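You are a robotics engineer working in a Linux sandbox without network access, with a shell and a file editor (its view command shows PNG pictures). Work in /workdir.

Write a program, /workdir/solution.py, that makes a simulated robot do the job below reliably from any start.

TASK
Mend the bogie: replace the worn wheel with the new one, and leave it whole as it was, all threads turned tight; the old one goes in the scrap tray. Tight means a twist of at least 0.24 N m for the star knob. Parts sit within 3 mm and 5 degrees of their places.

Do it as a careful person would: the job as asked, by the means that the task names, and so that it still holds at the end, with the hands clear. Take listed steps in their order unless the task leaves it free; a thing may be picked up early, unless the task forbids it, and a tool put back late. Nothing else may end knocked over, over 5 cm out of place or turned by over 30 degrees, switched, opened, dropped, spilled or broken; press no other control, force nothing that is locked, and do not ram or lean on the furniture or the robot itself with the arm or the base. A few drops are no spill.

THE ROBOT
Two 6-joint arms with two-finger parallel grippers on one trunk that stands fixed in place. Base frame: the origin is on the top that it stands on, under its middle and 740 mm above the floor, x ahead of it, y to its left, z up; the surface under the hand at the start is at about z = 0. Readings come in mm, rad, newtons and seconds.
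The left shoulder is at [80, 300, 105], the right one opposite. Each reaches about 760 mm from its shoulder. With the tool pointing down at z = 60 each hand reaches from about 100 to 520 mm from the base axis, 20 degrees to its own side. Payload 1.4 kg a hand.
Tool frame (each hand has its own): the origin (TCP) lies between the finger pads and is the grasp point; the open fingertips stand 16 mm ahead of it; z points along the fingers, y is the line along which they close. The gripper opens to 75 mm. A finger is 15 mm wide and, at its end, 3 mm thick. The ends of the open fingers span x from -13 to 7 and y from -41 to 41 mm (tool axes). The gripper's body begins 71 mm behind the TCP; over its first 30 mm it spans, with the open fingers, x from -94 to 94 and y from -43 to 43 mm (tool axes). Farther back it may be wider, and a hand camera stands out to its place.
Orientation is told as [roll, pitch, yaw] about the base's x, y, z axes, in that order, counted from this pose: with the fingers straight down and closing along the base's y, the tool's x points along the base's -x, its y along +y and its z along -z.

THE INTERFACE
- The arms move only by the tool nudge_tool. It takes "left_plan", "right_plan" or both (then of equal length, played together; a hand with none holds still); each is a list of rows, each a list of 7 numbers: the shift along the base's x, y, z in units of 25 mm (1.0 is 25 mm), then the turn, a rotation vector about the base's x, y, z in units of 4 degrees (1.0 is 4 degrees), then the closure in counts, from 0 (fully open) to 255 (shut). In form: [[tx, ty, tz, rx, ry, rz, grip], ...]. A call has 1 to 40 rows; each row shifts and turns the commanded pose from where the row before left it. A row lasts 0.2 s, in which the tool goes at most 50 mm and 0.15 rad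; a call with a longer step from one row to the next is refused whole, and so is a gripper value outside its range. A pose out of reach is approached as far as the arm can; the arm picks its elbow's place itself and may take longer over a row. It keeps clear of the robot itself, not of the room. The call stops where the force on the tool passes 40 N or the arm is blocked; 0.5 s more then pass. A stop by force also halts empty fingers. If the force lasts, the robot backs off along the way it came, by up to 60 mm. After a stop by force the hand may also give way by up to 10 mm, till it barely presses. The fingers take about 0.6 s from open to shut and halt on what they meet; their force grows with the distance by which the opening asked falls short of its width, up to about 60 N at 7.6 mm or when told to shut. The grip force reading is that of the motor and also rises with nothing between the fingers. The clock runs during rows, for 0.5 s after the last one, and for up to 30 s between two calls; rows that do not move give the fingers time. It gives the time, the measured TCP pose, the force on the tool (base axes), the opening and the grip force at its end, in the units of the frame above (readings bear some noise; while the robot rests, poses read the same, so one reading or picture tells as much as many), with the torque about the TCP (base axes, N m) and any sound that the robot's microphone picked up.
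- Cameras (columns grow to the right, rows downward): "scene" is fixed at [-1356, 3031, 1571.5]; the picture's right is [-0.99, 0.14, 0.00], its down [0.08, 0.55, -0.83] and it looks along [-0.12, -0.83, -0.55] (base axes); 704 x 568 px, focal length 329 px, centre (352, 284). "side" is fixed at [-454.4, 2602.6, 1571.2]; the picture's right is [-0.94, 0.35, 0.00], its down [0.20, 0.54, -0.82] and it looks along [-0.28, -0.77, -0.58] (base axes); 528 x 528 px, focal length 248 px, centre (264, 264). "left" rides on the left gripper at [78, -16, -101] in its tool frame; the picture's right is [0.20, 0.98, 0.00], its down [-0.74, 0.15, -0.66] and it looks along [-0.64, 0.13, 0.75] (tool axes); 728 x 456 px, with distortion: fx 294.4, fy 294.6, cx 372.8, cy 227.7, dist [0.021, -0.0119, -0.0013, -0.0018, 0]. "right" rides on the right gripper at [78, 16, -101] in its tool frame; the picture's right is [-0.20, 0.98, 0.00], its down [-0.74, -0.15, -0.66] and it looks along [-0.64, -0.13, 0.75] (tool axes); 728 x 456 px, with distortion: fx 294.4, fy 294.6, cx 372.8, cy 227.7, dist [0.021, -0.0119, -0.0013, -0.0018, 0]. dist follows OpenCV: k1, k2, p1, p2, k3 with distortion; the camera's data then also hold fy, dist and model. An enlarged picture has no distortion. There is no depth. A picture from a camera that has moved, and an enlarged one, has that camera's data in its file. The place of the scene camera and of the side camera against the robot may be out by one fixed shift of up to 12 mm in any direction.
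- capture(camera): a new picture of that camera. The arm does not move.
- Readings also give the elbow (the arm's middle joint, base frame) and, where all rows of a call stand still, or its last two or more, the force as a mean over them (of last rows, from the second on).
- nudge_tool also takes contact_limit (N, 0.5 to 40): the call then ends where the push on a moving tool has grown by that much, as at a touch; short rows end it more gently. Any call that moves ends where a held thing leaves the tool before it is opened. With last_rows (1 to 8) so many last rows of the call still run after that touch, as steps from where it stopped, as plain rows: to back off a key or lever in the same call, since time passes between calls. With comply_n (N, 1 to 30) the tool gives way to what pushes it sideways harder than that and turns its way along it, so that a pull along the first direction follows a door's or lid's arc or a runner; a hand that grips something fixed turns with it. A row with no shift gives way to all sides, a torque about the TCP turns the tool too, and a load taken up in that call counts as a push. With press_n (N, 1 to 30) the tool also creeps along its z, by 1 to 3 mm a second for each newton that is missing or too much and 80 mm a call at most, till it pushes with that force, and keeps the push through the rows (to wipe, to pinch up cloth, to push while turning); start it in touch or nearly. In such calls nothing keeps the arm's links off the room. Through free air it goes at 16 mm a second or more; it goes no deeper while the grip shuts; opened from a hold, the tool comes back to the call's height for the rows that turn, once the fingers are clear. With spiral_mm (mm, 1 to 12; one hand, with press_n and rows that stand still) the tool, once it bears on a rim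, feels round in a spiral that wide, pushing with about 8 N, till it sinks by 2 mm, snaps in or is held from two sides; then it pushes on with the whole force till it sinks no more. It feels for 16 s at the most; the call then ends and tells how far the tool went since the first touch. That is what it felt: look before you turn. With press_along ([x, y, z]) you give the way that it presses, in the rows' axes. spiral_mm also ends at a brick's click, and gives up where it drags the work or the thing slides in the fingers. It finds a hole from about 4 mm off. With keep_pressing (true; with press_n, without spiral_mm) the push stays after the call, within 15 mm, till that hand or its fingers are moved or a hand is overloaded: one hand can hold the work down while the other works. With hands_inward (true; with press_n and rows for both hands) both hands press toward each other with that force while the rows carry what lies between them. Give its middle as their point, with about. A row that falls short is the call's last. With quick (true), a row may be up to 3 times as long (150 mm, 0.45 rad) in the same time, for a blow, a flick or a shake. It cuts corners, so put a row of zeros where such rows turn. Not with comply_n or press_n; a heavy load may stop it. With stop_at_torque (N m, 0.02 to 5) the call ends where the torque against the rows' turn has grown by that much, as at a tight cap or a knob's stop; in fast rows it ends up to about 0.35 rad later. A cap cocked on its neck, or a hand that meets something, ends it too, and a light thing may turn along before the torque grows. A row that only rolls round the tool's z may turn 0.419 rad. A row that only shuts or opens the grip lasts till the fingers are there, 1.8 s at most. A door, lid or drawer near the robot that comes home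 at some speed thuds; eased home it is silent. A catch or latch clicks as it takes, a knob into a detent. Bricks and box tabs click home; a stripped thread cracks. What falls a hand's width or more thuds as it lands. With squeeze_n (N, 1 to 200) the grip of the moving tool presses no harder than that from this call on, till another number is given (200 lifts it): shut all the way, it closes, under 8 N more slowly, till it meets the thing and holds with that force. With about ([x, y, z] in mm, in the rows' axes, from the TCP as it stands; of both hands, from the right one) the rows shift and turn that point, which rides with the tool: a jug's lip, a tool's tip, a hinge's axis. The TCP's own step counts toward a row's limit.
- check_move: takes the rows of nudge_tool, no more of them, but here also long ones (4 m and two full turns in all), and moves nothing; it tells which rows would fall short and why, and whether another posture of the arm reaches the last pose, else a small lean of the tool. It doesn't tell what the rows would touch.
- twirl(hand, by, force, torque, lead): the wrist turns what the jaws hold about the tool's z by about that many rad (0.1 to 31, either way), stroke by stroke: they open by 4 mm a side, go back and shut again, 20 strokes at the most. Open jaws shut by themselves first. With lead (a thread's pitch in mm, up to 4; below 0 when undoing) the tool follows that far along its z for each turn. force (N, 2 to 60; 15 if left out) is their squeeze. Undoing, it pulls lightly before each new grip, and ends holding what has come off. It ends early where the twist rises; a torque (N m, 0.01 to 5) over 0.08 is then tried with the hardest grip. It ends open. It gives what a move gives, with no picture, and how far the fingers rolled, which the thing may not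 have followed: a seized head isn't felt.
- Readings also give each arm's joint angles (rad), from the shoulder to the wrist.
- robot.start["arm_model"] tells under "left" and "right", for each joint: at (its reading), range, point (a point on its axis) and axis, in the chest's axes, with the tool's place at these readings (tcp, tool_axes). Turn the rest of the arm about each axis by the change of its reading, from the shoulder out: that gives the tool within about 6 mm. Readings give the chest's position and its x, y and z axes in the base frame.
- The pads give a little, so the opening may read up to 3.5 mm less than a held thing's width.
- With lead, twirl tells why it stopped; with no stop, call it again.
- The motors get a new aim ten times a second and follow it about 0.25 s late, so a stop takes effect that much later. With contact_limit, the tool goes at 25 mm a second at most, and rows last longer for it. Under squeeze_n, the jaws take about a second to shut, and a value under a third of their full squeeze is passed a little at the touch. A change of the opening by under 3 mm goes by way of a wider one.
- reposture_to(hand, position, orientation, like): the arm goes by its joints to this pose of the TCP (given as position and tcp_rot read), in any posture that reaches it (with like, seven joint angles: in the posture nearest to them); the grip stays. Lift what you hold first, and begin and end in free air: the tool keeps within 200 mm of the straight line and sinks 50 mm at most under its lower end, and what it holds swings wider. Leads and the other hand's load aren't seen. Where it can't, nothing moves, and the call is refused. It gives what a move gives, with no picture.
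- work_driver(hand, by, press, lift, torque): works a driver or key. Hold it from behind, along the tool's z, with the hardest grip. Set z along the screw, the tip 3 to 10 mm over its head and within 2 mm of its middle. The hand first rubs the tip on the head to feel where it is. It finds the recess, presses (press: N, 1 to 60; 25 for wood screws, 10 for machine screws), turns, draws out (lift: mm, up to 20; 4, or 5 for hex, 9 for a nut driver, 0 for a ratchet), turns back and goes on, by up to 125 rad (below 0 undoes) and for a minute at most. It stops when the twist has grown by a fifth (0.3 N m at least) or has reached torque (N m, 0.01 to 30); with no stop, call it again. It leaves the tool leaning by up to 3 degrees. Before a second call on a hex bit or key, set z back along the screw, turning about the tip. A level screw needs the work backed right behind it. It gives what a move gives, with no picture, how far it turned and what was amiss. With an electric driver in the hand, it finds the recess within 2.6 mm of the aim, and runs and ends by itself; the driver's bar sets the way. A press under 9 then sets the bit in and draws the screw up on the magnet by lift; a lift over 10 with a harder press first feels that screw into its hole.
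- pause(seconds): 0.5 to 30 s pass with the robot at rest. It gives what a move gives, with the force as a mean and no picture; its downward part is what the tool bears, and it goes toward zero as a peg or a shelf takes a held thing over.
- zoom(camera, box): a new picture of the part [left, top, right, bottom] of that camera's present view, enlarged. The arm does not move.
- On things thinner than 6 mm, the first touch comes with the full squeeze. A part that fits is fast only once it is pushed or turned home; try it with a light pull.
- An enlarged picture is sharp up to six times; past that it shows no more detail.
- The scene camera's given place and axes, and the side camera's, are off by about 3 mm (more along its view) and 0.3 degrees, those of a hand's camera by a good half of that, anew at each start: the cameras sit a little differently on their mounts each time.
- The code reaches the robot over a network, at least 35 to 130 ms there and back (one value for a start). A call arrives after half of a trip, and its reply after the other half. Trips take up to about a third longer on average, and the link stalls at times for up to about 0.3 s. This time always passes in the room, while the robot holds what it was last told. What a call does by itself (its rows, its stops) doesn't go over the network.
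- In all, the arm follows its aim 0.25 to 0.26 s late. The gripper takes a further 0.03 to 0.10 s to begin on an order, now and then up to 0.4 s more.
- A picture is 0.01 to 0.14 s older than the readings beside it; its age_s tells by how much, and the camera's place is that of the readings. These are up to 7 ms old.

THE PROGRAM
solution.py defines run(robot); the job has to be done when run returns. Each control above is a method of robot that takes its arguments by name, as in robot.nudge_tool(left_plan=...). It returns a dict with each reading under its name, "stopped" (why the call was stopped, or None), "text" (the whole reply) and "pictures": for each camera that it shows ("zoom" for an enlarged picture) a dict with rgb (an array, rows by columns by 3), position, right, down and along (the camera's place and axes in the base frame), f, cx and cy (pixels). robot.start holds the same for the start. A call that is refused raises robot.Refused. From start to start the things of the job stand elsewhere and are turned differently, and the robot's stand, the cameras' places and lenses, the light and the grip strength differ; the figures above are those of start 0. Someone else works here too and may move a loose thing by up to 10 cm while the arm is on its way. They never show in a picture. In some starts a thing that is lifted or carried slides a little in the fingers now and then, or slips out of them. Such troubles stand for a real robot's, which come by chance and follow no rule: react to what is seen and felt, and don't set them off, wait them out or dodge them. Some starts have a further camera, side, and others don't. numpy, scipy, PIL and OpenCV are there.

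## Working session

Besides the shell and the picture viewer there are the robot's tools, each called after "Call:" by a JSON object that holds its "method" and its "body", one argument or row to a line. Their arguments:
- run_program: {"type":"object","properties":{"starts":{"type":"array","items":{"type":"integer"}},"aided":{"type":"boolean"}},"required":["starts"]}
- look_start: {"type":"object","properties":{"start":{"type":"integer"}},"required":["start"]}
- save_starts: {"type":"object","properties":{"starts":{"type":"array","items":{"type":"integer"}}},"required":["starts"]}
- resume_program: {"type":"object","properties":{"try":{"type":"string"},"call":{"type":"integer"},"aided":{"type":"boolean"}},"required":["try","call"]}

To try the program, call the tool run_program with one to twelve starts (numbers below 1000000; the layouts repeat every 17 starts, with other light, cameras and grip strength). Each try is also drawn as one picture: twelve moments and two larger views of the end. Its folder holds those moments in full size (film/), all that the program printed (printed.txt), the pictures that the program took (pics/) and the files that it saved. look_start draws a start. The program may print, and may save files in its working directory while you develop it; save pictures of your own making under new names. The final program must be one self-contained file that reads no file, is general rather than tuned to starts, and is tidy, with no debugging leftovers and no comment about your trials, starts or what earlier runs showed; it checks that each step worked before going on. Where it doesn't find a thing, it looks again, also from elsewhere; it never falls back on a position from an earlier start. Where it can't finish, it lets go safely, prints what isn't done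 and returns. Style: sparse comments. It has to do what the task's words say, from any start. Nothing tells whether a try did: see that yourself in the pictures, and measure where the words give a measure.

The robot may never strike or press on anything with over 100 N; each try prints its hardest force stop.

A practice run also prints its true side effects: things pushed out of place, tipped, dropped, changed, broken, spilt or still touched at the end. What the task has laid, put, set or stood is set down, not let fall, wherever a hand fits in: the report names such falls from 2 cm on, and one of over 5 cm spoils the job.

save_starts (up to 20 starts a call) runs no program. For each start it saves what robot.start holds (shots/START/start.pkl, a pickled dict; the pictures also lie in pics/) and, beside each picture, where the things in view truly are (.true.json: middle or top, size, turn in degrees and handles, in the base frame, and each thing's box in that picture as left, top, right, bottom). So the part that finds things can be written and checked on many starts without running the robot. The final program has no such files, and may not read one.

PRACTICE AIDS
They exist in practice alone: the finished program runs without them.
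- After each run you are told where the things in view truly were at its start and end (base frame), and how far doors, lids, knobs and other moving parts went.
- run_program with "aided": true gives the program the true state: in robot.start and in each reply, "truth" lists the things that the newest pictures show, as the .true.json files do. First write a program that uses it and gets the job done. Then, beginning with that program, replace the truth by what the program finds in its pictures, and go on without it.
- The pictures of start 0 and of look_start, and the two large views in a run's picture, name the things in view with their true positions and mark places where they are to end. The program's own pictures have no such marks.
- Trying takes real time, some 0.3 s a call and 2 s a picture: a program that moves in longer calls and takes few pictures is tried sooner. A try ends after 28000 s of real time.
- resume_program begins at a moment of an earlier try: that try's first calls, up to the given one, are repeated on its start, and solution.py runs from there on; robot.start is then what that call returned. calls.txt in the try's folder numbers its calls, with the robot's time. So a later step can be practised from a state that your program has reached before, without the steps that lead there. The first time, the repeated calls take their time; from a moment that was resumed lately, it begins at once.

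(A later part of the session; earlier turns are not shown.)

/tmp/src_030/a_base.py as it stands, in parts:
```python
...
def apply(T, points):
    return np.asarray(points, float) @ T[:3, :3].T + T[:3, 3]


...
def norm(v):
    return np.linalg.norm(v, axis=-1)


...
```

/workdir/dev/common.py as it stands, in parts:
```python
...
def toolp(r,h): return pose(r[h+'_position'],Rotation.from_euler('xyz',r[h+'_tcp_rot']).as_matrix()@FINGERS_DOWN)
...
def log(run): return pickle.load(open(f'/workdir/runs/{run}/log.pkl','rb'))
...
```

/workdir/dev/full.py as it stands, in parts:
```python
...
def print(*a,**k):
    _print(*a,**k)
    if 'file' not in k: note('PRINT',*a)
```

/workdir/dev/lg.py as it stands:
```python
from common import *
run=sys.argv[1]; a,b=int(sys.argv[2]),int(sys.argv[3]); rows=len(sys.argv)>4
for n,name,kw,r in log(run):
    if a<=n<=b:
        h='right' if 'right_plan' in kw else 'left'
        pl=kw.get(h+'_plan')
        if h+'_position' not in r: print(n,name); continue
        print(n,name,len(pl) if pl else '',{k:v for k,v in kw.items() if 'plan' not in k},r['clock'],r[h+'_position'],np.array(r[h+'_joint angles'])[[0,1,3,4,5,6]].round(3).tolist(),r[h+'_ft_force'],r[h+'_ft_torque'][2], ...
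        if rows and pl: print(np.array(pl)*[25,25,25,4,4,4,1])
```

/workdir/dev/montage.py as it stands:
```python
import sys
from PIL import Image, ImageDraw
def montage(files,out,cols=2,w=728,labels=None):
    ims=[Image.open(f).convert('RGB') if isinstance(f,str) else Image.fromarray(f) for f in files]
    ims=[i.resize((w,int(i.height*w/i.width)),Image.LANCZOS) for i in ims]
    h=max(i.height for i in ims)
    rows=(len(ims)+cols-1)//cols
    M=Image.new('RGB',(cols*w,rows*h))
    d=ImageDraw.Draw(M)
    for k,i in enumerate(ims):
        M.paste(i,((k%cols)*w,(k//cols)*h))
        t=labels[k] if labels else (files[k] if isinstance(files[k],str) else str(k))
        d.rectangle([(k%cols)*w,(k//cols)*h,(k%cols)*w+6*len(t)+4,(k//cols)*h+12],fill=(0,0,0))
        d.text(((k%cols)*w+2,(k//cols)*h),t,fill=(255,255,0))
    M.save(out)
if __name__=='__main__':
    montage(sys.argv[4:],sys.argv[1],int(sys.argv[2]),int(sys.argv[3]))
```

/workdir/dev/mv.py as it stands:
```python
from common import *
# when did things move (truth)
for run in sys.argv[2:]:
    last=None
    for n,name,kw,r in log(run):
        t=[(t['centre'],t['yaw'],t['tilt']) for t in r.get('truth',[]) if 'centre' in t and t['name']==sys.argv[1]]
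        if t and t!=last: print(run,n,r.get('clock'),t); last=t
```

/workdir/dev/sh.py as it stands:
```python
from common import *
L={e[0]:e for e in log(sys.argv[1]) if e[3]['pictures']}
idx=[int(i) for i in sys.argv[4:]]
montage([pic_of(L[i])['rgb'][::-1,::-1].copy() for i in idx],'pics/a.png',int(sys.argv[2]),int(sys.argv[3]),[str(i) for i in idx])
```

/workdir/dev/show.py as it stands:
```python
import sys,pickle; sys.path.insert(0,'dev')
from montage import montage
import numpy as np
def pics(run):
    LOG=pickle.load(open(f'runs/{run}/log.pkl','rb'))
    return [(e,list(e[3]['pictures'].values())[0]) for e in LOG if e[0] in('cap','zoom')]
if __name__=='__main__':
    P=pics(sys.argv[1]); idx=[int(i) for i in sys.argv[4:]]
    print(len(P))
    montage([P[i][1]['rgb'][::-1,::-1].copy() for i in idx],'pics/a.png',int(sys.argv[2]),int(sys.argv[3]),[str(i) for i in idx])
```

```bash
cd /workdir && grep -n "STEP\|PRINT" runs/031_start52/trace.txt | cut -c1-150; awk '$1>=300' runs/031_start52/trace.txt | grep "turn\|PRINT\|STEP" | cut -c1-200 | head -50; OMP_NUM_THREADS=1 python3 dev/mv.py 'scrap tray' 031_start52
```

```text
18:22 STEP take off the right knob
38:53 STEP take off the left knob
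57:83 STEP take off the guard
62:94 PRINT DROPPED guard 94 [258. 229.  90.] 0.0
63:94 PRINT Trying again: the guard isn't in the fingers.
76:113 STEP put the worn wheel in the scrap tray
81:125 PRINT DROPPED worn wheel 125 [264. 375.  74.] 0.01
82:125 PRINT Trying again: the worn wheel isn't in the fingers.
92:146 PRINT Trying again: the fingers don't get round the worn wheel.
105:165 PRINT DROPPED worn wheel 165 [266. 246. 117.] 0.81
106:165 PRINT Trying again: the worn wheel isn't in the fingers.
115:175 PRINT Trying again: a place is out of the arm's reach.
121:192 PRINT   [192] right : row 18 (row 18: the arm would meet the other arm; short by 13.0 mm and 0.017 rad)
122:192 PRINT Trying again: the arm was stopped on its way.
177:270 STEP fit the new wheel
198:296 STEP fit the guard
213:321 STEP fit the left knob
232:346 STEP fit the right knob
245:365 STEP screw the right knob tight
262:585 PRINT   [585] stopped in row 17 (left hand): the held thing left the tool
263:585 PRINT Trying again: the fingers have lost the right knob.
271:597 STEP screw the left knob tight
290:823 PRINT   [823] stopped in row 17 (left hand): the held thing left the tool
291:823 PRINT Trying again: the fingers have lost the left knob.
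299:835 PRINT done
300:835 PRINT real 1793 cpu 120
321 STEP fit the left knob
346 STEP fit the right knob
365 STEP screw the right knob tight
369 turn False 722.1 over 6.58 spin 1.29 [ 1.2 -1.6  0.3  0.4  0.6  0. ] [0.9 1.6 1.4] -0.06 32.2 [([259.0, 202.0, 78.0], -90.0, 0)]
405 turn True 756.6 over 5.76 spin -2.09 [-1.  -1.3 -1.2 -0.8  0.6 -0. ] [ 1.2 -0.6  1.2] 0.1 32.8 [([259.0, 202.0, 76.0], -148.0, 0)]
407 turn False 762.8 over 5.74 spin 1.96 [ 1.1  1.3 -1.   0.6 -0.4  0. ] [ 2.  -0.6  1.2] -0.08 32.8 [([259.0, 202.0, 76.0], -153.0, 0)]
450 turn True 802.6 over 4.91 spin -2.08 [-0.4 -0.2 -1.7 -0.3 -0.4  0. ] [ 3.   0.3 -0.2] 0.04 32.2 [([259.0, 202.0, 75.0], 108.0, 0)]
452 turn False 808.7 over 4.9 spin 1.96 [ 1.1  0.5  1.2  0.2 -0.2  0. ] [ 2.4 -0.5  1.7] -0.09 32.1 [([259.0, 202.0, 75.0], 103.0, 0)]
495 turn True 848.8 over 4.07 spin -2.09 [-0.2 -0.3 -0.7 -0.5 -0.1 -0. ] [ 1.1 -0.5 -0.8] 0.11 32.8 [([259.0, 202.0, 73.0], 1.0, 0)]
497 turn False 854.9 over 4.05 spin 1.91 [ 1.3  1.5  0.5  0.4 -0.4  0. ] [ 3.7 -2.1  1.8] -0.07 32.8 [([259.0, 202.0, 73.0], -7.0, 0)]
540 turn True 895.2 over 3.22 spin -2.09 [-0.1 -0.5 -0.8 -0.4 -0.5  0. ] [ 1.9 -0.5 -0.2] 0.05 32.1 [([259.0, 202.0, 72.0], -102.0, 0)]
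542 turn False 901.5 over 3.2 spin 1.96 [ 1.1  0.5 -1.6  0.3 -0.4  0. ] [ 1.1 -1.2  1.2] -0.04 32.1 [([259.0, 202.0, 72.0], -107.0, 0)]
585 PRINT   [585] stopped in row 17 (left hand): the held thing left the tool
585 PRINT Trying again: the fingers have lost the right knob.
591 turn False 954.1 over 0.0 spin 1.29 [-5.  -9.3  0.2 -2.6  2.4  0. ] [1.9 0.6 1.1] -0.73 31.8 [([259.0, 202.0, 70.0], -110.0, 0)]
597 STEP screw the left knob tight
601 turn False 968.8 over 6.88 spin 2.0 [ 0.5  0.1  2.6  0.2 -0.4  0. ] [ 0.9 -0.6  0.6] -0.04 32.1 [([259.0, 298.0, 78.0], -82.0, 0)]
645 turn True 1010.1 over 6.04 spin -2.13 [ 0.3 -0.6  2.   0.4 -0.7  0. ] [ 1.5 -2.   1.8] 0.09 32.3 [([259.0, 298.0, 76.0], 167.0, 0)]
648 turn False 1017.3 over 6.03 spin 1.97 [ 0.9 -0.7  1.8 -0.  -0.3 -0. ] [ 1.6 -0.9  1.5] -0.04 32.2 [([259.0, 298.0, 76.0], 162.0, 0)]
692 turn True 1058.8 over 5.19 spin -2.14 [ 0.3 -0.8  2.3  0.8 -0.7  0. ] [ 0.4 -0.8  0.3] 0.06 32.3 [([259.0, 298.0, 75.0], 48.0, 0)]
695 turn False 1066.5 over 5.04 spin 1.29 [ 1.3 -1.5  1.3 -0.5  0.5  0. ] [0.4 2.2 0. ] -0.09 32.3 [([259.0, 298.0, 75.0], 5.0, 0)]
732 turn True 1102.8 over 4.2 spin -2.15 [-0.5 -1.2  1.  -0.1 -1.2  0. ] [ 0.8 -2.1  2.7] 0.1 32.8 [([259.0, 298.0, 73.0], -68.0, 0)]
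734 turn False 1109.0 over 4.17 spin 1.9 [ 1.4 -2.2  2.6 -0.3 -0.8 -0. ] [ 1.4 -0.3 -0.2] -0.02 32.6 [([259.0, 298.0, 73.0], -76.0, 0)]
777 turn True 1149.6 over 3.34 spin -2.13 [ 0.1 -0.5  1.5  0.8 -0.6  0. ] [ 1.5 -0.2  0.3] 0.07 32.6 [([259.0, 298.0, 71.0], -177.0, 0)]
779 turn False 1156.1 over 3.33 spin 2.0 [ 2.1 -3.4  3.7 -0.9 -1.8 -0. ] [ 0.  -0.7 -0.2] -0.06 32.6 [([259.0, 298.0, 71.0], 180.0, 0)]
823 PRINT   [823] stopped in row 17 (left hand): the held thing left the tool
823 PRINT Trying again: the fingers have lost the left knob.
829 turn False 1210.1 over 0.0 spin 1.84 [ 0.2  4.1 -2.2  0.9  0.9 -0. ] [1.9 1.2 1.4] -0.6 32.5 [([259.0, 298.0, 70.0], -143.0, 0)]
835 PRINT done
835 PRINT real 1793 cpu 120
031_start52 1 1.8 [([259.0, 530.0, 18.0], -90.0, 0)]
031_start52 124 322.0 [([259.0, 538.0, 18.0], -91.0, 0)]
031_start52 135 342.9 [([259.0, 538.0, 17.0], -91.0, 0)]
031_start52 136 344.1 [([259.0, 538.0, 18.0], -91.0, 0)]
031_start52 138 347.2 [([258.0, 536.0, 18.0], -90.0, 1)]
031_start52 139 348.3 [([257.0, 536.0, 18.0], -90.0, 0)]
031_start52 142 352.4 [([257.0, 535.0, 19.0], -89.0, 1)]
031_start52 143 353.5 [([257.0, 535.0, 18.0], -89.0, 0)]
031_start52 146 357.6 [([256.0, 533.0, 19.0], -88.0, 1)]
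031_start52 147 360.0 [([252.0, 531.0, 18.0], -88.0, 0)]
031_start52 154 375.0 [([252.0, 532.0, 18.0], -88.0, 0)]
031_start52 160 387.4 [([197.0, 611.0, 18.0], -68.0, 0)]
031_start52 163 395.3 [([196.0, 612.0, 18.0], -68.0, 0)]
031_start52 268 592.4 [([197.0, 612.0, 18.0], -68.0, 0)]
031_start52 269 594.1 [([196.0, 611.0, 18.0], -68.0, 0)]
```

```bash
cd /workdir && OMP_NUM_THREADS=1 python3 dev/lg.py 031_start44 212 243 | cut -c1-200; awk '$1>=186 && $1<=270' runs/031_start44/trace.txt | grep -v "look" | cut -c1-200
```

```text
212 nudge_tool 13 {'quick': True} 483.6 [269.6, 186.6, 131.5] [0.658, -0.051, 1.852, 1.344, 1.578, -1.019] [2.8, -2.9, 1.4] 0.06 48.4 
213 capture
214 nudge_tool 17 {'quick': True} 493.5 [209.2, 380.9, 145.5] [-0.475, -0.218, 1.937, 1.424, 1.602, 0.03] [-2.2, -2.1, -1.9] -0.06 48.4 
215 nudge_tool 6 {} 495.2 [238.7, -300.2, 155.0] [-0.002, -0.176, 1.868, 1.456, 1.571, -0.003] [3.9, 0.7, 1.9] -0.05 75.0 
216 nudge_tool 7 {} 497.2 [198.8, -396.5, 155.1] [-0.602, -0.215, 1.897, 1.463, 1.576, -0.005] [2.1, -0.8, 2.8] -0.05 75.0 
217 zoom
218 nudge_tool 16 {} 501.2 [117.5, -140.6, 154.3] [1.204, -0.216, 1.902, 1.456, 1.552, 0.005] [-0.1, -2.5, -1.9] -0.05 75.0 
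219 zoom
220 nudge_tool 15 {'quick': True} 505.0 [201.5, 8.4, 131.4] [1.143, 0.44, 1.26, 1.44, 1.578, 0.009] [-2.4, -4.0, -2.4] 0.01 75.0 
221 capture
222 nudge_tool 10 {'quick': True} 508.3 [235.2, -20.5, 125.8] [1.103, 0.3, 1.47, 1.37, 1.525, -1.049] [2.0, 3.9, 0.6] -0.02 75.0 
223 capture
224 nudge_tool 14 {'quick': True} 512.2 [144.6, 22.3, 131.5] [1.166, 0.302, 1.463, 1.388, 1.517, 1.136] [2.1, 3.2, 1.2] 0.04 75.0 
225 capture
226 capture
227 nudge_tool 10 {'quick': True} 520.5 [197.1, 8.8, 131.4] [1.126, 0.445, 1.257, 1.452, 1.518, 0.012] [-2.6, -4.9, -2.9] -0.06 75.0 
228 capture
229 check_move
230 nudge_tool 15 {'quick': True} 527.7 [90.3, 145.2, 105.2] [1.48, 0.838, 0.705, 1.473, 1.511, 0.007] [-0.1, 0.6, 1.2] -0.02 75.0 
231 capture
232 check_move
233 check_move
234 nudge_tool 10 {'quick': True} 531.8 [97.4, 141.8, 97.7] [1.377, 0.77, 0.876, 1.463, 1.517, 1.11] [-0.5, -1.9, 0.3] 0.04 75.0 
235 capture
236 nudge_tool 29 {'quick': True} 540.4 [238.0, -259.8, 226.0] [0.18, -0.433, 1.749, 1.433, 1.531, 0.026] [-0.8, 1.1, -2.4] -0.04 75.0 
237 capture
238 nudge_tool 14 {'quick': True} 545.2 [157.0, -138.2, 225.5] [0.986, -0.415, 1.742, 1.421, 1.529, 0.03] [-1.0, -2.7, -2.8] -0.07 75.0 
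239 capture
240 check_move
241 nudge_tool 22 {'quick': True} 553.5 [91.4, 141.1, 107.6] [1.478, 0.817, 0.731, 1.47, 1.515, -0.003] [0.9, -4.7, -1.1] -0.06 75.0 
242 capture
243 check_move
188 PRINT   [188] left : row 2 (row 2: the arm would meet the robot's body; short by 1.0 mm and 0.07 rad)
189 PRINT DROPPED left knob 189 [254. 187. 103.] 0.86
189 PRINT Trying again: the left knob isn't in the fingers.
191   find left knob False (0.16, 0.54, 3) [254.3 186.5  66.5] yaw -170.6 tilt 41.6 [] 51
193   find left knob False (0.01, 0.12, 3) [254.3 186.5  66.5] yaw -170.6 tilt 41.6 [] 53
195   find left knob False (0.0, 0.16, 3) [254.3 186.5  66.5] yaw -170.6 tilt 41.6 [] 55
197   find left knob False (0.0, 0.23, 3) [254.3 186.5  66.5] yaw -170.6 tilt 41.6 [] 58
199   find left knob False (0.09, 0.36, 3) [254.3 186.5  66.5] yaw -170.6 tilt 41.6 [] 61
201   find left knob False (0.0, 0.0, 44) [254.3 186.5  66.5] yaw -170.6 tilt 41.6 [] 62
203   find left knob False (0.37, 0.73, 3) [254.3 186.5  66.5] yaw -170.6 tilt 41.6 [] 65
205   find left knob False (0.0, 0.28, 3) [254.3 186.5  66.5] yaw -170.6 tilt 41.6 [] 67
207   find left knob False (0.28, 0.62, 3) [254.3 186.5  66.5] yaw -170.6 tilt 41.6 [] 71
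209   find left knob False (0.4, 0.74, 3) [254.3 186.5  66.5] yaw -170.6 tilt 41.6 [] 78
211   find left knob False (0.41, 0.45, 3) [254.3 186.5  66.5] yaw -170.6 tilt 41.6 [] 81
213   find left knob False (0.23, 0.87, 3) [254.3 186.5  66.5] yaw -170.6 tilt 41.6 [] 87
226   find left knob False (0.22, 0.62, 3) [254.3 186.5  66.5] yaw -170.6 tilt 41.6 [] 94
228   find left knob True (0.53, 0.61, 3) [ 99.2 237.2  12.2] yaw -131.4 tilt 33.6 [([97.0, 247.0, 9.0], -3.0, 0)] 98
230 PRINT   [230] the right forearm leant on something, up to 10 N
231   find left knob False (0.33, 0.38, 3) [ 99.2 237.2  12.2] yaw -131.4 tilt 33.6 [([97.0, 247.0, 9.0], -3.0, 0)] 99
235   find left knob False (0.44, 0.49, 3) [ 99.2 237.2  12.2] yaw -131.4 tilt 33.6 [([97.0, 247.0, 9.0], -3.0, 0)] 101
237   find left knob False (0.0, 0.0, 58) [ 99.2 237.2  12.2] yaw -131.4 tilt 33.6 [([97.0, 247.0, 9.0], -3.0, 0)] 103
239   find left knob True (0.57, 0.67, 3) [ 92.7 210.3  26.6] yaw -122.2 tilt 90.4 [([97.0, 247.0, 9.0], -3.0, 0)] 106
241 PRINT   [241] the right forearm leant on something, up to 7 N
242   find left knob False (0.43, 0.49, 3) [ 92.7 210.3  26.6] yaw -122.2 tilt 90.4 [([97.0, 247.0, 9.0], -3.0, 0)] 107
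246   find left knob True (0.57, 0.62, 3) [ 83.2 226.   27.2] yaw -129.3 tilt 95.8 [([97.0, 247.0, 9.0], -3.0, 0)] 109
247 PRINT Trying again: the right hand can't get to where the left knob is or has to go.
248   find left knob False (0.23, 0.4, 3) [ 83.2 226.   27.2] yaw -129.3 tilt 95.8 [([97.0, 247.0, 9.0], -3.0, 0)] 111
250   find left knob False (0.28, 0.8, 3) [ 83.2 226.   27.2] yaw -129.3 tilt 95.8 [([97.0, 247.0, 9.0], -3.0, 0)] 112
252   find left knob False (0.0, 0.06, 3) [ 83.2 226.   27.2] yaw -129.3 tilt 95.8 [([97.0, 247.0, 9.0], -3.0, 0)] 113
254   find left knob False (0.27, 0.55, 3) [ 83.2 226.   27.2] yaw -129.3 tilt 95.8 [([97.0, 247.0, 9.0], -3.0, 0)] 114
256   find left knob True (0.53, 0.84, 3) [  95.3 -220.     0.2] yaw -179.5 tilt 0.0 [] 114
257 PRINT Trying again: the left hand can't get to where the left knob is or has to go.
258   find left knob False (0.08, 0.57, 3) [  95.3 -220.     0.2] yaw -179.5 tilt 0.0 [] 115
260   find left knob False (0.0, 0.04, 3) [  95.3 -220.     0.2] yaw -179.5 tilt 0.0 [] 116
262   find left knob False (0.0, 0.06, 3) [  95.3 -220.     0.2] yaw -179.5 tilt 0.0 [] 117
264   find left knob False (0.27, 0.54, 3) [  95.3 -220.     0.2] yaw -179.5 tilt 0.0 [] 118
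266   find left knob True (0.47, 0.79, 3) [  95.3 -219.1   -0.2] yaw 169.6 tilt 0.1 [] 119
267 PRINT Trying again: the left hand can't get to where the left knob is or has to go.
268   find left knob False (0.08, 0.41, 3) [  95.3 -219.1   -0.2] yaw 169.6 tilt 0.1 [] 120
270   find left knob False (0.01, 0.2, 3) [  95.3 -219.1   -0.2] yaw 169.6 tilt 0.1 [] 120
```

```bash
cd /workdir && OMP_NUM_THREADS=1 python3 dev/lg.py 031_start52 120 166 | grep -v check_move| cut -c1-200; awk '$1>=120 && $1<=270' runs/031_start52/trace.txt | grep -v "look" | cut -c1-200
```

```text
120 nudge_tool 9 {} 315.0 [258.2, 200.5, 112.8] [0.433, -0.042, 1.911, 1.251, 1.532, 0.019] [-0.1, -1.5, -4.3] 0.05 51.0 
121 zoom
123 nudge_tool 18 {} 320.3 [262.2, 382.8, 94.8] [-0.387, -0.063, 2.0, 1.168, 1.546, -0.099] [1.0, -0.5, -3.9] 0.02 51.0 
124 nudge_tool 3 {} 322.0 [263.9, 378.2, 100.4] [-0.377, -0.072, 1.986, 1.185, 1.534, -0.082] [-0.8, 1.3, -2.1] -0.03 58.9 
125 nudge_tool 3 {} 323.2 [263.8, 379.3, 100.0] [-0.382, -0.072, 1.986, 1.183, 1.536, -0.082] [0.2, -0.5, -1.7] 0.02 0.0 
126 nudge_tool 4 {} 324.9 [265.8, 380.4, 114.8] [-0.382, -0.072, 1.927, 1.237, 1.538, -0.082] [-1.2, 0.1, -1.5] 0.0 48.4 
127 capture
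129 nudge_tool 11 {'quick': True} 332.0 [263.8, 465.7, 110.4] [-0.703, 0.115, 1.758, 1.25, 1.546, 0.035] [-0.1, 0.0, 2.9] -0.06 48.4 
130 capture
132 nudge_tool 10 {'quick': True} 339.4 [243.2, 453.3, 81.8] [-1.077, 0.316, 1.85, 1.356, 1.136, 0.48] [-0.3, 0.6, 0.8] -0.05 48.4 
133 zoom
135 nudge_tool 9 {} 342.9 [241.7, 448.4, 49.1] [-1.066, 0.379, 1.92, 1.255, 1.14, 0.466] [0.7, 1.8, 11.7] 0.02 65.2 
136 nudge_tool 3 {} 344.1 [246.2, 460.5, 64.7] [-1.077, 0.342, 1.873, 1.278, 1.138, 0.473] [-0.1, 0.2, -1.0] -0.06 65.4 
137 nudge_tool 2 {} 345.0 [243.6, 453.7, 68.7] [-1.073, 0.342, 1.873, 1.312, 1.136, 0.463] [0.5, -0.4, -1.9] -0.01 65.4 
138 nudge_tool 8 {} 347.2 [242.8, 450.7, 51.1] [-1.082, 0.37, 1.927, 1.246, 1.121, 0.482] [1.0, 3.0, 11.4] -0.18 65.2 
139 nudge_tool 3 {} 348.3 [245.2, 454.4, 67.1] [-1.068, 0.353, 1.866, 1.311, 1.134, 0.466] [-0.3, -0.5, -2.3] 0.08 65.4 
140 nudge_tool 2 {} 349.3 [241.6, 450.6, 65.8] [-1.075, 0.349, 1.887, 1.312, 1.136, 0.471] [2.3, 3.0, -0.5] -0.01 65.4 
141 nudge_tool 2 {} 350.2 [243.4, 453.6, 69.3] [-1.075, 0.342, 1.871, 1.316, 1.136, 0.473] [0.4, -0.6, -1.4] 0.0 65.4 
142 nudge_tool 8 {} 352.4 [242.2, 451.7, 51.0] [-1.08, 0.368, 1.92, 1.248, 1.131, 0.471] [-0.2, 3.1, 14.0] -0.27 65.2 
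143 nudge_tool 3 {} 353.5 [244.8, 456.4, 65.2] [-1.077, 0.349, 1.874, 1.293, 1.136, 0.471] [-0.1, 0.0, -2.3] 0.04 65.4 
144 nudge_tool 2 {} 354.5 [243.4, 454.9, 66.1] [-1.075, 0.349, 1.874, 1.304, 1.138, 0.466] [-0.7, 0.2, -2.3] 0.03 65.4 
145 nudge_tool 2 {} 355.4 [245.0, 453.6, 68.1] [-1.068, 0.34, 1.874, 1.306, 1.136, 0.475] [0.6, 2.2, -1.6] -0.05 65.4 
146 nudge_tool 8 {} 357.6 [242.8, 450.6, 52.1] [-1.079, 0.361, 1.927, 1.244, 1.122, 0.468] [0.0, 3.4, 13.8] -0.17 65.2 
147 nudge_tool 8 {} 360.0 [243.9, 449.7, 111.1] [-1.08, 0.258, 1.805, 1.442, 1.107, 0.457] [1.5, -0.3, -1.4] 0.01 75.0 
148 capture
150 nudge_tool 8 {'quick': True} 363.5 [240.9, 448.3, 79.8] [-1.087, 0.218, 1.948, 1.302, 1.19, 0.81] [1.7, 2.8, 0.7] -0.02 75.0 
151 zoom
153 nudge_tool 40 {} 373.7 [236.2, 444.9, 94.4] [-0.754, -0.108, 2.032, 1.339, 1.237, -1.909] [0.8, 0.2, 1.4] 0.04 65.9 
154 nudge_tool 4 {} 375.0 [238.3, 447.6, 31.1] [-0.759, -0.047, 2.236, 1.061, 1.236, -1.925] [0.6, -0.2, 1.5] 0.0 65.9 
155 nudge_tool 2 {} 376.0 [238.8, 446.7, 33.9] [-0.754, -0.056, 2.231, 1.068, 1.236, -1.908] [-0.6, 0.7, -1.3] -0.08 65.9 
156 nudge_tool 3 {} 378.0 [238.9, 447.0, 33.7] [-0.757, -0.056, 2.231, 1.066, 1.234, -1.908] [1.2, 1.3, 1.0] -0.01 48.0 
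157 nudge_tool 5 {} 379.6 [238.8, 446.8, 58.6] [-0.756, -0.087, 2.157, 1.171, 1.232, -1.906] [1.0, -0.2, -3.5] 0.05 48.0 
158 zoom
160 nudge_tool 32 {'quick': False} 387.4 [267.4, 541.4, 65.6] [-1.019, 0.496, 1.506, 1.325, 1.417, 0.602] [-1.6, -5.1, -1.6] -0.08 48.0 
161 capture
162 capture
163 nudge_tool 27 {} 395.3 [236.0, 252.2, 130.9] [0.239, -0.716, 2.311, 0.991, 1.548, 0.026] [1.3, 1.4, 1.9] 0.01 48.0 
164 nudge_tool 3 {} 396.5 [241.9, 251.7, 136.7] [0.216, -0.916, 2.431, 0.853, 1.536, 0.04] [-0.3, -2.1, 1.9] -0.03 56.0 
165 nudge_tool 3 {} 397.6 [243.5, 251.9, 132.3] [0.22, -0.887, 2.429, 0.852, 1.538, 0.04] [-1.1, -0.4, -3.0] 0.03 0.0 
166 nudge_tool 4 {} 399.4 [244.9, 251.6, 128.0] [0.22, -0.855, 2.428, 0.852, 1.539, 0.04] [-0.8, -0.9, -2.1] -0.02 48.4 
121   confirm worn wheel True (0.63, 0.78, 1) [264.9 198.2  86.7] yaw -92.5 tilt 1.3 [([261.0, 202.0, 100.0], -90.0, 0)]
125 PRINT DROPPED worn wheel 125 [264. 375.  74.] 0.01
125 PRINT Trying again: the worn wheel isn't in the fingers.
127   find worn wheel True (0.68, 0.92, 28) [243.3 434.7  12.2] yaw -13.5 tilt 31.5 [([244.0, 444.0, 23.0], 61.0, 148)] 40
130   find worn wheel True (0.61, 0.83, 29) [243.6 434.6  12.7] yaw -17.6 tilt 32.0 [([244.0, 444.0, 23.0], 61.0, 148)] 44
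133   confirm worn wheel True (0.62, 0.86, 1) [243.5 434.1  12.6] yaw -18.1 tilt 32.1 [([244.0, 444.0, 23.0], 61.0, 148)]
137   settle True 1 [ 0.8  0.6 -2.3  0.3 -0.2 -0.6]
141   settle True 2 [ 0.7  0.4 -1.6  0.   0.  -0.2]
145   settle True 2 [ 1.6  1.3 -2.8  0.5 -0.1 -0.1]
146 PRINT Trying again: the fingers don't get round the worn wheel.
148   find worn wheel True (0.54, 0.73, 4) [242.5 428.9  12.8] yaw -14.4 tilt 32.1 [([243.0, 438.0, 23.0], 66.0, 148)] 46
151   confirm worn wheel True (0.65, 0.89, 1) [243.5 429.1  12.8] yaw -12.9 tilt 32.4 [([243.0, 438.0, 23.0], 66.0, 148)]
155   settle True 1 [-0.7  0.5 -2.2 -0.1 -0.2 -0.1]
155   reach_down 3
158   confirm worn wheel False (0.05, 0.13, 1) [243.  428.5  37.6] yaw -13.0 tilt 32.3 [([246.0, 429.0, 37.0], 82.0, 180)]
161   confirm scrap tray False (0.0, 0.01, 1) [261.1 534.5  -6.5] yaw -88.1 tilt 1.8 []
162   find scrap tray False (0.05, 0.28, 4) [261.1 534.5  -6.5] yaw -88.1 tilt 1.8 [] 51
165 PRINT DROPPED worn wheel 165 [266. 246. 117.] 0.81
165 PRINT Trying again: the worn wheel isn't in the fingers.
167   find worn wheel False (0.01, 0.02, 2) [266.2 246.4  52.1] yaw 30.4 tilt 55.6 [] 52
169   find worn wheel True (0.54, 0.83, 16) [196.  257.7  26.9] yaw -91.1 tilt 177.0 [([194.0, 263.0, 13.0], 14.0, 0)] 54
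172   find worn wheel True (0.71, 0.93, 16) [195.7 257.9  26.1] yaw 15.9 tilt 179.7 [([194.0, 263.0, 13.0], 14.0, 0)] 57
175   confirm worn wheel True (0.63, 0.82, 1) [196.8 259.2  26.6] yaw 15.0 tilt 179.6 [([194.0, 263.0, 13.0], 14.0, 0)]
175 PRINT Trying again: a place is out of the arm's reach.
177   find worn wheel True (0.63, 0.82, 4) [196.  257.7  26.1] yaw 20.1 tilt 179.8 [([194.0, 263.0, 13.0], 14.0, 0)] 59
192 PRINT   [192] right : row 18 (row 18: the arm would meet the other arm; short by 13.0 mm and 0.017 rad)
192 PRINT Trying again: the arm was stopped on its way.
195   find worn wheel False (0.0, 0.0, 2) [196.  257.7  26.1] yaw 20.1 tilt 179.8 [([194.0, 263.0, 13.0], 14.0, 0)] 64
197   find worn wheel True (0.55, 0.83, 3) [195.8 257.8  26.8] yaw 19.5 tilt 179.7 [([194.0, 263.0, 13.0], 14.0, 0)] 64
202   confirm worn wheel True (0.59, 0.8, 1) [199.  258.   34.1] yaw 17.7 tilt 179.9 [([194.0, 263.0, 13.0], 14.0, 0)]
206   settle True 2 [-1.9  1.   2.3  0.1  0.7  1.6]
206   reach_down 3
209   confirm worn wheel True (0.39, 0.67, 1) [196.9 259.3  34.4] yaw 18.4 tilt 178.7 [([192.0, 263.0, 13.0], 14.0, 1)]
212   confirm worn wheel True (0.35, 0.53, 1) [156.8 -51.2  38.2] yaw -42.7 tilt 102.7 [([145.0, -38.0, 34.0], -105.0, 78)]
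215   confirm worn wheel True (0.19, 0.37, 1) [155.2 -52.5  30.5] yaw -43.2 tilt 100.5 [([147.0, -42.0, 25.0], -129.0, 90)]
218   find worn wheel True (0.83, 0.93, 16) [165.5 -59.2  29.8] yaw 8.2 tilt 90.2 [([147.0, -42.0, 25.0], -129.0, 90)] 73
222   confirm worn wheel True (0.73, 0.88, 1) [165.1 -58.1  28.9] yaw -38.4 tilt 89.9 [([147.0, -42.0, 25.0], -129.0, 90)]
227   confirm worn wheel True (0.5, 0.74, 1) [166.3 -60.7  38.5] yaw -51.0 tilt 88.7 [([148.0, -44.0, 36.0], -131.0, 91)]
230   confirm worn wheel True (0.64, 0.81, 1) [133.1 -51.1  33.4] yaw -120.2 tilt 59.3 [([115.0, -42.0, 35.0], 165.0, 120)]
233   confirm worn wheel False (0.01, 0.03, 1) [131.4 -49.9  24.9] yaw -120.7 tilt 59.0 [([136.0, -44.0, 13.0], 158.0, 180)]
236   find worn wheel True (0.74, 0.92, 16) [143.6 -50.2   4.5] yaw -73.0 tilt 1.0 [([136.0, -44.0, 13.0], 158.0, 180)] 81
239   confirm worn wheel True (0.64, 0.82, 1) [144.7 -52.1   3.8] yaw -71.8 tilt 1.2 [([136.0, -44.0, 13.0], 158.0, 180)]
244   confirm worn wheel True (0.47, 0.73, 1) [143.7 -52.5  13.4] yaw -71.2 tilt 4.0 [([136.0, -43.0, 23.0], 158.0, 179)]
247   confirm scrap tray False (0.0, 0.0, 1) [261.1 534.5  -6.5] yaw -88.1 tilt 1.8 []
248   find scrap tray False (0.25, 0.4, 4) [261.1 534.5  -6.5] yaw -88.1 tilt 1.8 [] 85
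250   find scrap tray False (0.0, 0.0, 0) [261.1 534.5  -6.5] yaw -88.1 tilt 1.8 [] 86
252   find scrap tray False (0.0, 0.0, 0) [261.1 534.5  -6.5] yaw -88.1 tilt 1.8 [] 86
254   find scrap tray False (0.0, 0.0, 0) [261.1 534.5  -6.5] yaw -88.1 tilt 1.8 [] 86
256   find scrap tray False (0.0, 0.0, 0) [261.1 534.5  -6.5] yaw -88.1 tilt 1.8 [] 87
258   find scrap tray True (0.72, 0.73, 1) [196.9 624.5  -9.5] yaw -65.3 tilt 2.7 [([196.0, 612.0, 18.0], -68.0, 0)] 87
261   confirm scrap tray False (0.23, 0.25, 1) [196.9 624.5  -9.5] yaw -65.3 tilt 2.7 [([196.0, 612.0, 18.0], -68.0, 0)]
262   find scrap tray True (0.69, 0.82, 3) [189.5 606.8   5.6] yaw 24.0 tilt 1.0 [([196.0, 612.0, 18.0], -68.0, 0)] 89
265   confirm scrap tray True (0.74, 0.82, 1) [188.9 607.4   6. ] yaw 23.9 tilt 1.4 [([196.0, 612.0, 18.0], -68.0, 0)]
267   confirm worn wheel True (0.54, 0.71, 1) [190.1 605.7  22.8] yaw 96.8 tilt 3.9 [([195.0, 611.0, 32.0], -33.0, 175)]
270   confirm worn wheel True (0.35, 0.45, 1) [189.7 604.9   9.2] yaw 97.6 tilt 2.1 [([196.0, 610.0, 17.0], -33.0, 180)]
270 STEP fit the new wheel
```

```bash
cd /workdir && OMP_NUM_THREADS=1 python3 dev/sh.py 031_start52 3 520 127 130 133 148 151 156 163 167 170 2>&1 | tail -1
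```

```text
KeyError: 156
```

```bash
cd /workdir && grep "confirm.*False" runs/02[89]_*/trace.txt runs/030_*/trace.txt | cut -c1-200; cat > dev/t33.py <<'E'
from common import *
# change of hold during carries (truth vs read tool)
for run in sys.argv[1:]:
    run=os.path.basename(run); prev=None; out=[]
    for n,name,kw,r in log(run):
        if name!='nudge_tool': continue
        h='right' if 'right_plan' in kw else 'left'
        T=toolp(r,h); cur=None
        if kw[h+'_plan'][-1][6]==255:
            c=[(norm(np.array(t['centre'])-apply(T,(0,0,14))),t) for t in r.get('truth',[]) if 'centre' in t]
            c=[x for x in c if x[0]<26]
            if c:
                t=min(c,key=lambda x:x[0])[1]; cur=(t['name'],t['centre'][2]-T[2,3],t['tilt'],r[h+'_width'],r[h+'_gripper_force'])
        if cur and prev and cur[0]==prev[0] and (abs(cur[1]-prev[1])>3.2 or abs(cur[2]-prev[2])>4 or abs(cur[3]-prev[3])>1 ): out.append((n,cur[0],round(cur[1]-prev[1],1),prev[2:],cur[2:]))
        prev=cur
    print(run,*out,sep='\n   ')
E
OMP_NUM_THREADS=1 python3 dev/t33.py runs/02[6789]_* runs/030_*
```

```text
runs/028_start2/trace.txt:171   confirm left knob False (0.29, 0.38, 3) [442.6  93.8  76.2] yaw 150.8 tilt 2.0 [([435.0, 96.0, 76.0], -143.0, 48)]
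runs/028_start4/trace.txt:128   confirm new wheel False (0.0, 0.0, 1) [432.4 197.7  -0.1] yaw -23.6 tilt 0.2 []
runs/028_start5/trace.txt:314   confirm left knob False (0.31, 0.39, 3) [261.4 199.3  62. ] yaw -158.2 tilt 0.0 [([259.0, 198.0, 70.0], 173.0, 0)]
runs/029_start10/trace.txt:121   confirm new wheel False (0.0, 0.0, 1) [165.9 -12.9   1.2] yaw -73.5 tilt 0.4 []
runs/029_start10/trace.txt:189   confirm new wheel False (0.0, 0.0, 1) [ 128.4 -100.     1. ] yaw -77.3 tilt 0.5 [([116.0, -94.0, 13.0], -120.0, 0)]
runs/029_start10/trace.txt:199   confirm new wheel False (0.0, 0.0, 1) [128.5 -99.8   1. ] yaw -73.6 tilt 0.4 [([116.0, -94.0, 13.0], -120.0, 0)]
runs/029_start10/trace.txt:209   confirm new wheel False (0.0, 0.0, 1) [128.5 -99.7   0.9] yaw 9.7 tilt 0.3 [([116.0, -94.0, 13.0], -120.0, 0)]
runs/029_start10/trace.txt:219   confirm new wheel False (0.0, 0.0, 1) [127.9 -99.9   1.3] yaw 10.4 tilt 0.6 [([116.0, -94.0, 13.0], -120.0, 0)]
runs/029_start10/trace.txt:229   confirm new wheel False (0.0, 0.0, 1) [128.2 -99.4   1.3] yaw 9.7 tilt 0.8 [([116.0, -94.0, 13.0], -120.0, 0)]
runs/029_start10/trace.txt:246   confirm new wheel False (0.13, 0.17, 1) [128.3 -99.4   0.9] yaw -3.4 tilt 0.4 [([116.0, -94.0, 13.0], -120.0, 0)]
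runs/029_start10/trace.txt:256   confirm new wheel False (0.0, 0.0, 1) [128.3 -99.7   0.7] yaw -7.0 tilt 0.4 [([116.0, -94.0, 13.0], -120.0, 0)]
runs/029_start10/trace.txt:331   confirm new wheel False (0.0, 0.0, 1) [128.6 -99.7   1.1] yaw 73.9 tilt 0.6 [([116.0, -94.0, 13.0], -120.0, 0)]
runs/029_start10/trace.txt:341   confirm new wheel False (0.18, 0.22, 1) [128.2 -99.6   1.1] yaw 107.1 tilt 0.3 [([116.0, -94.0, 13.0], -120.0, 0)]
runs/029_start10/trace.txt:351   confirm new wheel False (0.17, 0.21, 1) [128.5 -99.7   0.8] yaw 171.6 tilt 0.4 [([116.0, -94.0, 13.0], -120.0, 0)]
runs/029_start10/trace.txt:361   confirm new wheel False (0.0, 0.0, 1) [128.2 -99.4   1.1] yaw 172.5 tilt 0.3 [([116.0, -94.0, 13.0], -120.0, 0)]
runs/029_start10/trace.txt:371   confirm new wheel False (0.0, 0.0, 1) [128.3 -99.8   0.9] yaw 168.5 tilt 0.4 [([116.0, -94.0, 13.0], -120.0, 0)]
runs/029_start10/trace.txt:423   confirm new wheel False (0.0, 0.0, 1) [128.1 -99.8   1.4] yaw -163.8 tilt 0.6 [([116.0, -94.0, 13.0], -120.0, 0)]
runs/029_start10/trace.txt:498   confirm new wheel False (0.0, 0.0, 1) [ 128.4 -100.3    0.9] yaw -83.6 tilt 0.5 [([116.0, -94.0, 13.0], -120.0, 0)]
runs/029_start19/trace.txt:132   confirm worn wheel False (0.0, 0.0, 1) [683.8  88.2   6.8] yaw -163.4 tilt 1.7 [([686.0, 91.0, 18.0], -163.0, 1)]
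runs/030_start36/trace.txt:130   confirm worn wheel False (0.18, 0.75, 1) [682.5  90.7  11. ] yaw -167.5 tilt 1.3 [([681.0, 91.0, 22.0], -162.0, 1)]
runs/030_start41/trace.txt:226   confirm right knob False (0.0, 0.0, 3) [219.6  72.    1.4] yaw 152.9 tilt 0.2 []
026_start0
   (44, 'star knob', np.float64(-3.3), (2, 32.8, 60.2), (1, 32.8, 59.8))
026_start13
   (109, 'star knob', np.float64(-3.3), (0, 31.9, 53.7), (0, 31.9, 53.9))
   (137, 'star knob', np.float64(-4.8), (0, 32.5, 53.9), (0, 32.5, 53.9))
   (181, 'wheel', np.float64(4.0), (1, 50.8, 54.0), (1, 50.8, 54.7))
   (265, 'star knob', np.float64(4.7), (1, 32.5, 53.9), (1, 32.5, 54.5))
026_start2
026_start9
   (226, 'star knob', np.float64(-1.0), (0, 32.8, 50.2), (1, 33.9, 0.2))
   (229, 'star knob', np.float64(1.0), (1, 33.9, 0.2), (2, 32.8, 51.1))
027_start0
   (56, 'star knob', np.float64(-3.3), (1, 32.8, 60.6), (1, 32.8, 59.7))
027_start2
   (145, 'wheel', np.float64(3.7), (0, 51.4, 53.8), (1, 51.4, 53.6))
   (199, 'star knob', np.float64(0.8), (0, 32.9, 54.1), (5, 32.9, 54.0))
027_start4
027_start5
   (75, 'star knob', np.float64(-6.7), (1, 32.1, 55.3), (2, 32.0, 55.1))
   (123, 'wheel', np.float64(3.3), (1, 51.3, 54.7), (1, 51.3, 54.9))
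028_start1
   (157, 'wheel', np.float64(-0.1), (1, 50.8, 52.5), (6, 50.8, 52.9))
   (158, 'wheel', np.float64(-0.2), (6, 50.8, 52.9), (1, 50.8, 53.0))
   (215, 'wheel guard', np.float64(0.0), (1, 31.3, 53.2), (6, 31.3, 52.9))
   (216, 'wheel guard', np.float64(-1.1), (6, 31.3, 52.9), (1, 31.3, 53.3))
   (309, 'star knob', np.float64(-1.1), (9, 32.1, 52.4), (0, 32.1, 52.9))
   (431, 'star knob', np.float64(1.0), (12, 32.8, 52.6), (17, 32.5, 52.7))
   (432, 'star knob', np.float64(-1.1), (17, 32.5, 52.7), (0, 32.5, 52.3))
028_start2
028_start4
028_start5
   (94, 'wheel guard', np.float64(-6.9), (0, 31.3, 54.7), (1, 31.3, 55.5))
   (160, 'wheel guard', np.float64(7.2), (1, 31.3, 54.4), (1, 31.3, 54.6))
029_start1
029_start10
029_start11
   (146, 'wheel guard', np.float64(4.5), (1, 31.2, 56.4), (1, 31.2, 56.5))
029_start12
   (44, 'star knob', np.float64(-4.1), (1, 32.2, 52.9), (1, 32.2, 53.0))
   (77, 'star knob', np.float64(-4.0), (1, 32.6, 53.0), (1, 32.6, 53.1))
   (145, 'wheel', np.float64(3.4), (0, 49.9, 53.4), (3, 49.9, 52.5))
   (151, 'wheel', np.float64(1.3), (5, 49.9, 53.3), (0, 49.9, 53.2))
029_start14
   (103, 'star knob', np.float64(-4.8), (1, 32.8, 55.2), (1, 32.8, 54.6))
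   (159, 'star knob', np.float64(-5.2), (1, 32.5, 54.5), (2, 32.5, 55.3))
   (246, 'wheel guard', np.float64(-4.0), (1, 31.3, 55.6), (0, 31.3, 55.3))
029_start19
029_start6
   (44, 'star knob', np.float64(3.6), (1, 32.4, 49.8), (0, 32.4, 49.6))
   (142, 'wheel', np.float64(3.5), (0, 50.4, 49.9), (4, 50.4, 49.4))
   (150, 'wheel', np.float64(-0.3), (6, 50.4, 49.6), (0, 50.4, 49.0))
029_start7
   (72, 'star knob', np.float64(3.2), (1, 32.9, 58.2), (1, 32.9, 58.2))
   (143, 'wheel', np.float64(4.9), (1, 49.7, 57.5), (1, 49.7, 57.9))
030_start10
   (128, 'wheel', np.float64(4.4), (1, 51.0, 54.3), (3, 51.0, 54.3))
   (152, 'wheel guard', np.float64(4.3), (0, 31.2, 54.0), (0, 31.2, 54.7))
030_start14
   (50, 'star knob', np.float64(-4.8), (1, 32.5, 54.9), (1, 32.5, 55.0))
   (86, 'star knob', np.float64(-5.2), (2, 32.5, 55.4), (2, 32.5, 55.3))
030_start15
   (42, 'star knob', np.float64(-4.1), (1, 32.8, 55.0), (1, 32.8, 55.5))
030_start20
   (142, 'wheel', np.float64(-11.1), (0, 49.9, 60.2), (0, 49.6, 58.8))
   (145, 'wheel', np.float64(3.3), (0, 49.6, 58.8), (1, 49.6, 58.3))
030_start22
   (94, 'wheel guard', np.float64(-5.6), (1, 31.3, 55.3), (2, 31.3, 55.1))
   (124, 'wheel', np.float64(4.8), (1, 52.4, 54.0), (1, 52.4, 54.1))
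   (153, 'wheel guard', np.float64(6.9), (1, 31.3, 55.0), (1, 31.3, 55.1))
   (170, 'star knob', np.float64(3.3), (0, 32.6, 55.3), (0, 32.6, 55.1))
   (187, 'star knob', np.float64(3.5), (0, 32.8, 54.5), (0, 32.8, 55.2))
030_start25
   (104, 'star knob', np.float64(-3.3), (1, 32.8, 50.7), (1, 32.8, 50.7))
   (132, 'worn wheel', np.float64(1.0), (1, 52.5, 51.0), (6, 52.5, 50.9))
   (284, 'star knob', np.float64(-4.7), (0, 32.1, 50.1), (1, 32.1, 50.7))
030_start26
   (51, 'star knob', np.float64(-4.1), (0, 32.1, 50.8), (1, 32.1, 51.3))
   (95, 'wheel guard', np.float64(-4.0), (0, 31.2, 51.0), (3, 31.2, 50.8))
   (152, 'wheel guard', np.float64(4.5), (0, 31.5, 50.3), (0, 31.5, 50.7))
030_start30
   (108, 'wheel guard', np.float64(-3.6), (1, 31.3, 53.5), (2, 31.3, 53.3))
   (138, 'wheel', np.float64(3.7), (1, 50.6, 53.7), (1, 50.6, 53.7))
030_start36
030_start38
030_start41
   (140, 'wheel', np.float64(4.7), (1, 50.2, 57.8), (0, 50.2, 57.9))
030_start8
   (123, 'worn wheel', np.float64(2.5), (1, 52.4, 51.7), (7, 51.8, 48.2))
   (163, 'wheel', np.float64(3.2), (0, 50.7, 50.4), (1, 50.7, 50.7))
   (207, 'wheel guard', np.float64(-3.8), (0, 31.3, 50.4), (2, 31.3, 50.9))
```

```bash
cd /workdir && awk '$1>=163 && $1<=190' runs/028_start2/trace.txt | grep -v look | cut -c1-190; echo; awk '$1>=222 && $1<=250' runs/030_start41/trace.txt | grep -v look | cut -c1-190; echo;  awk '$1>=136 && $1<=152' runs/030_start20/trace.txt | grep -v look | cut -c1-190; OMP_NUM_THREADS=1 python3 dev/mv.py wheel 030_start20 | awk '$2>=138 && $2<=146'; OMP_NUM_THREADS=1 python3 dev/lg.py 027_start5 189 195 | cut -c1-200;  OMP_NUM_THREADS=1 python3 dev/mv.py 'wheel guard' 027_start5 | tail -5; OMP_NUM_THREADS=1 python3 dev/lg.py 028_start2 165 173 | cut -c1-200
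```

```text
164   confirm left knob True (0.83, 0.93, 1) [446.7  91.7  87.8] yaw 150.8 tilt 2.0 [([445.0, 93.0, 95.0], -149.0, 1)]
164 PRINT FAILED the hand can't get to where the left knob is or has to go 164
164 PRINT real 347 cpu 26
166   confirm left knob True (0.8, 0.9, 1) [446.5  91.8  87.7] yaw 150.8 tilt 2.1 [([445.0, 93.0, 95.0], -149.0, 1)]
166 PRINT While clearing the left hand: the hand can't get to where the left knob is or has to go.
168   confirm left knob True (0.8, 0.9, 1) [446.5  91.8  87.6] yaw 150.8 tilt 2.1 [([445.0, 93.0, 95.0], -149.0, 1)]
168 PRINT While clearing the left hand: the hand can't get to where the left knob is or has to go.
171   confirm left knob False (0.29, 0.38, 3) [442.6  93.8  76.2] yaw 150.8 tilt 2.0 [([435.0, 96.0, 76.0], -143.0, 48)]

223   confirm left knob True (0.8, 0.95, 3) [307.4 192.8  69.8] yaw -98.0 tilt 0.4 [([309.0, 198.0, 78.0], -94.0, 0)]
223 STEP fit the right knob
226   confirm right knob False (0.0, 0.0, 3) [219.6  72.    1.4] yaw 152.9 tilt 0.2 []
227   find right knob True (0.71, 0.82, 12) [248.2  -4.7   0.9] yaw 93.7 tilt 0.1 [([263.0, -3.0, 9.0], 155.0, 0)] 43
230   confirm right knob True (0.69, 0.81, 3) [249.1  -5.7   1.4] yaw 92.7 tilt 0.4 [([263.0, -3.0, 9.0], 155.0, 0)]
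235   confirm right knob True (0.77, 0.88, 1) [248.4  -4.2  14. ] yaw 93.5 tilt 1.2 [([261.0, -1.0, 21.0], 155.0, 0)]
239   confirm right knob True (0.78, 0.84, 1) [303.8  96.2  81.5] yaw 122.5 tilt 0.7 [([311.0, 101.0, 90.0], -175.0, 1)]
247   confirm right knob True (0.8, 0.86, 1) [302.6  97.3  81.1] yaw 122.4 tilt 1.0 [([309.0, 102.0, 89.0], -176.0, 1)]
247   line_up 8 [ 0.3  0.3  4.6  0.9  0.2 -0.4]
248   eased 11 [-0.4  0.8 -7.2  2.3  1.8 -0.4] [-3.7 -1.8  0.7]

138   confirm new wheel True (0.84, 0.98, 1) [142.8 -55.7   1.8] yaw -57.3 tilt 0.4 [([127.0, -47.0, 13.0], -36.0, 0)]
143   confirm new wheel True (0.68, 0.94, 1) [141.9 -53.3   8. ] yaw -48.6 tilt 1.3 [([127.0, -47.0, 14.0], -33.0, 0)]
147   confirm new wheel True (0.89, 0.99, 1) [322.1 102.3  77.8] yaw -1.8 tilt 0.8 [([314.0, 100.0, 89.0], 19.0, 1)]
150   confirm new wheel True (0.89, 0.96, 1) [318.5 103.6  75.9] yaw 3.2 tilt 0.9 [([310.0, 102.0, 89.0], 25.0, 1)]
152   confirm new wheel True (0.88, 0.96, 1) [317.1 104.5  78.4] yaw 3.1 tilt 0.8 [([308.0, 103.0, 92.0], 25.0, 1)]
030_start20 141 344.8 [([309.0, 198.0, 38.0], -90.0, 0), ([126.0, -47.0, 13.0], -35.0, 0)]
030_start20 142 346.0 [([309.0, 198.0, 38.0], -90.0, 0), ([127.0, -48.0, 14.0], -33.0, 0)]
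030_start20 143 None [([309.0, 198.0, 38.0], -90.0, 0), ([127.0, -47.0, 14.0], -33.0, 0)]
030_start20 145 351.1 [([309.0, 198.0, 38.0], -90.0, 0), ([313.0, 100.0, 96.0], 20.0, 1)]
030_start20 146 352.4 [([309.0, 198.0, 38.0], -90.0, 0), ([314.0, 100.0, 89.0], 19.0, 1)]
189 nudge_tool 1 {} 362.9 [186.8, -38.2, 33.1] [1.112, 0.421, 1.677, 1.002, 1.588, 1.089] [-0.6, 1.0, -0.3] 0.04 54.2 
190 nudge_tool 2 {} 364.1 [187.6, -38.7, 33.3] [1.11, 0.421, 1.677, 0.998, 1.587, 1.087] [-0.2, -1.4, 0.0] 0.0 31.3 
191 nudge_tool 3 {} 365.3 [187.3, -37.0, 41.6] [1.108, 0.419, 1.646, 1.047, 1.587, 1.087] [-1.3, -0.1, -3.7] 0.04 31.3 
192 zoom
193 check_move
194 nudge_tool 17 {'quick': False} 369.6 [259.1, 142.1, 117.5] [0.586, 0.04, 1.81, 1.26, 1.587, 0.574] [-0.1, 0.1, -0.1] -0.07 0.0 stopped in row 15 (left hand): the held thing left the tool; the comm
195 capture
027_start5 92 258.5 [([191.0, -31.0, 13.0], -90.0, 1)]
027_start5 93 260.9 [([191.0, -31.0, 13.0], -90.0, 0)]
027_start5 190 364.1 [([191.0, -29.0, 13.0], -90.0, 0)]
027_start5 191 365.3 [([191.0, -28.0, 21.0], -90.0, 1)]
027_start5 194 369.6 [([207.0, 84.0, 13.0], -98.0, 90)]
```

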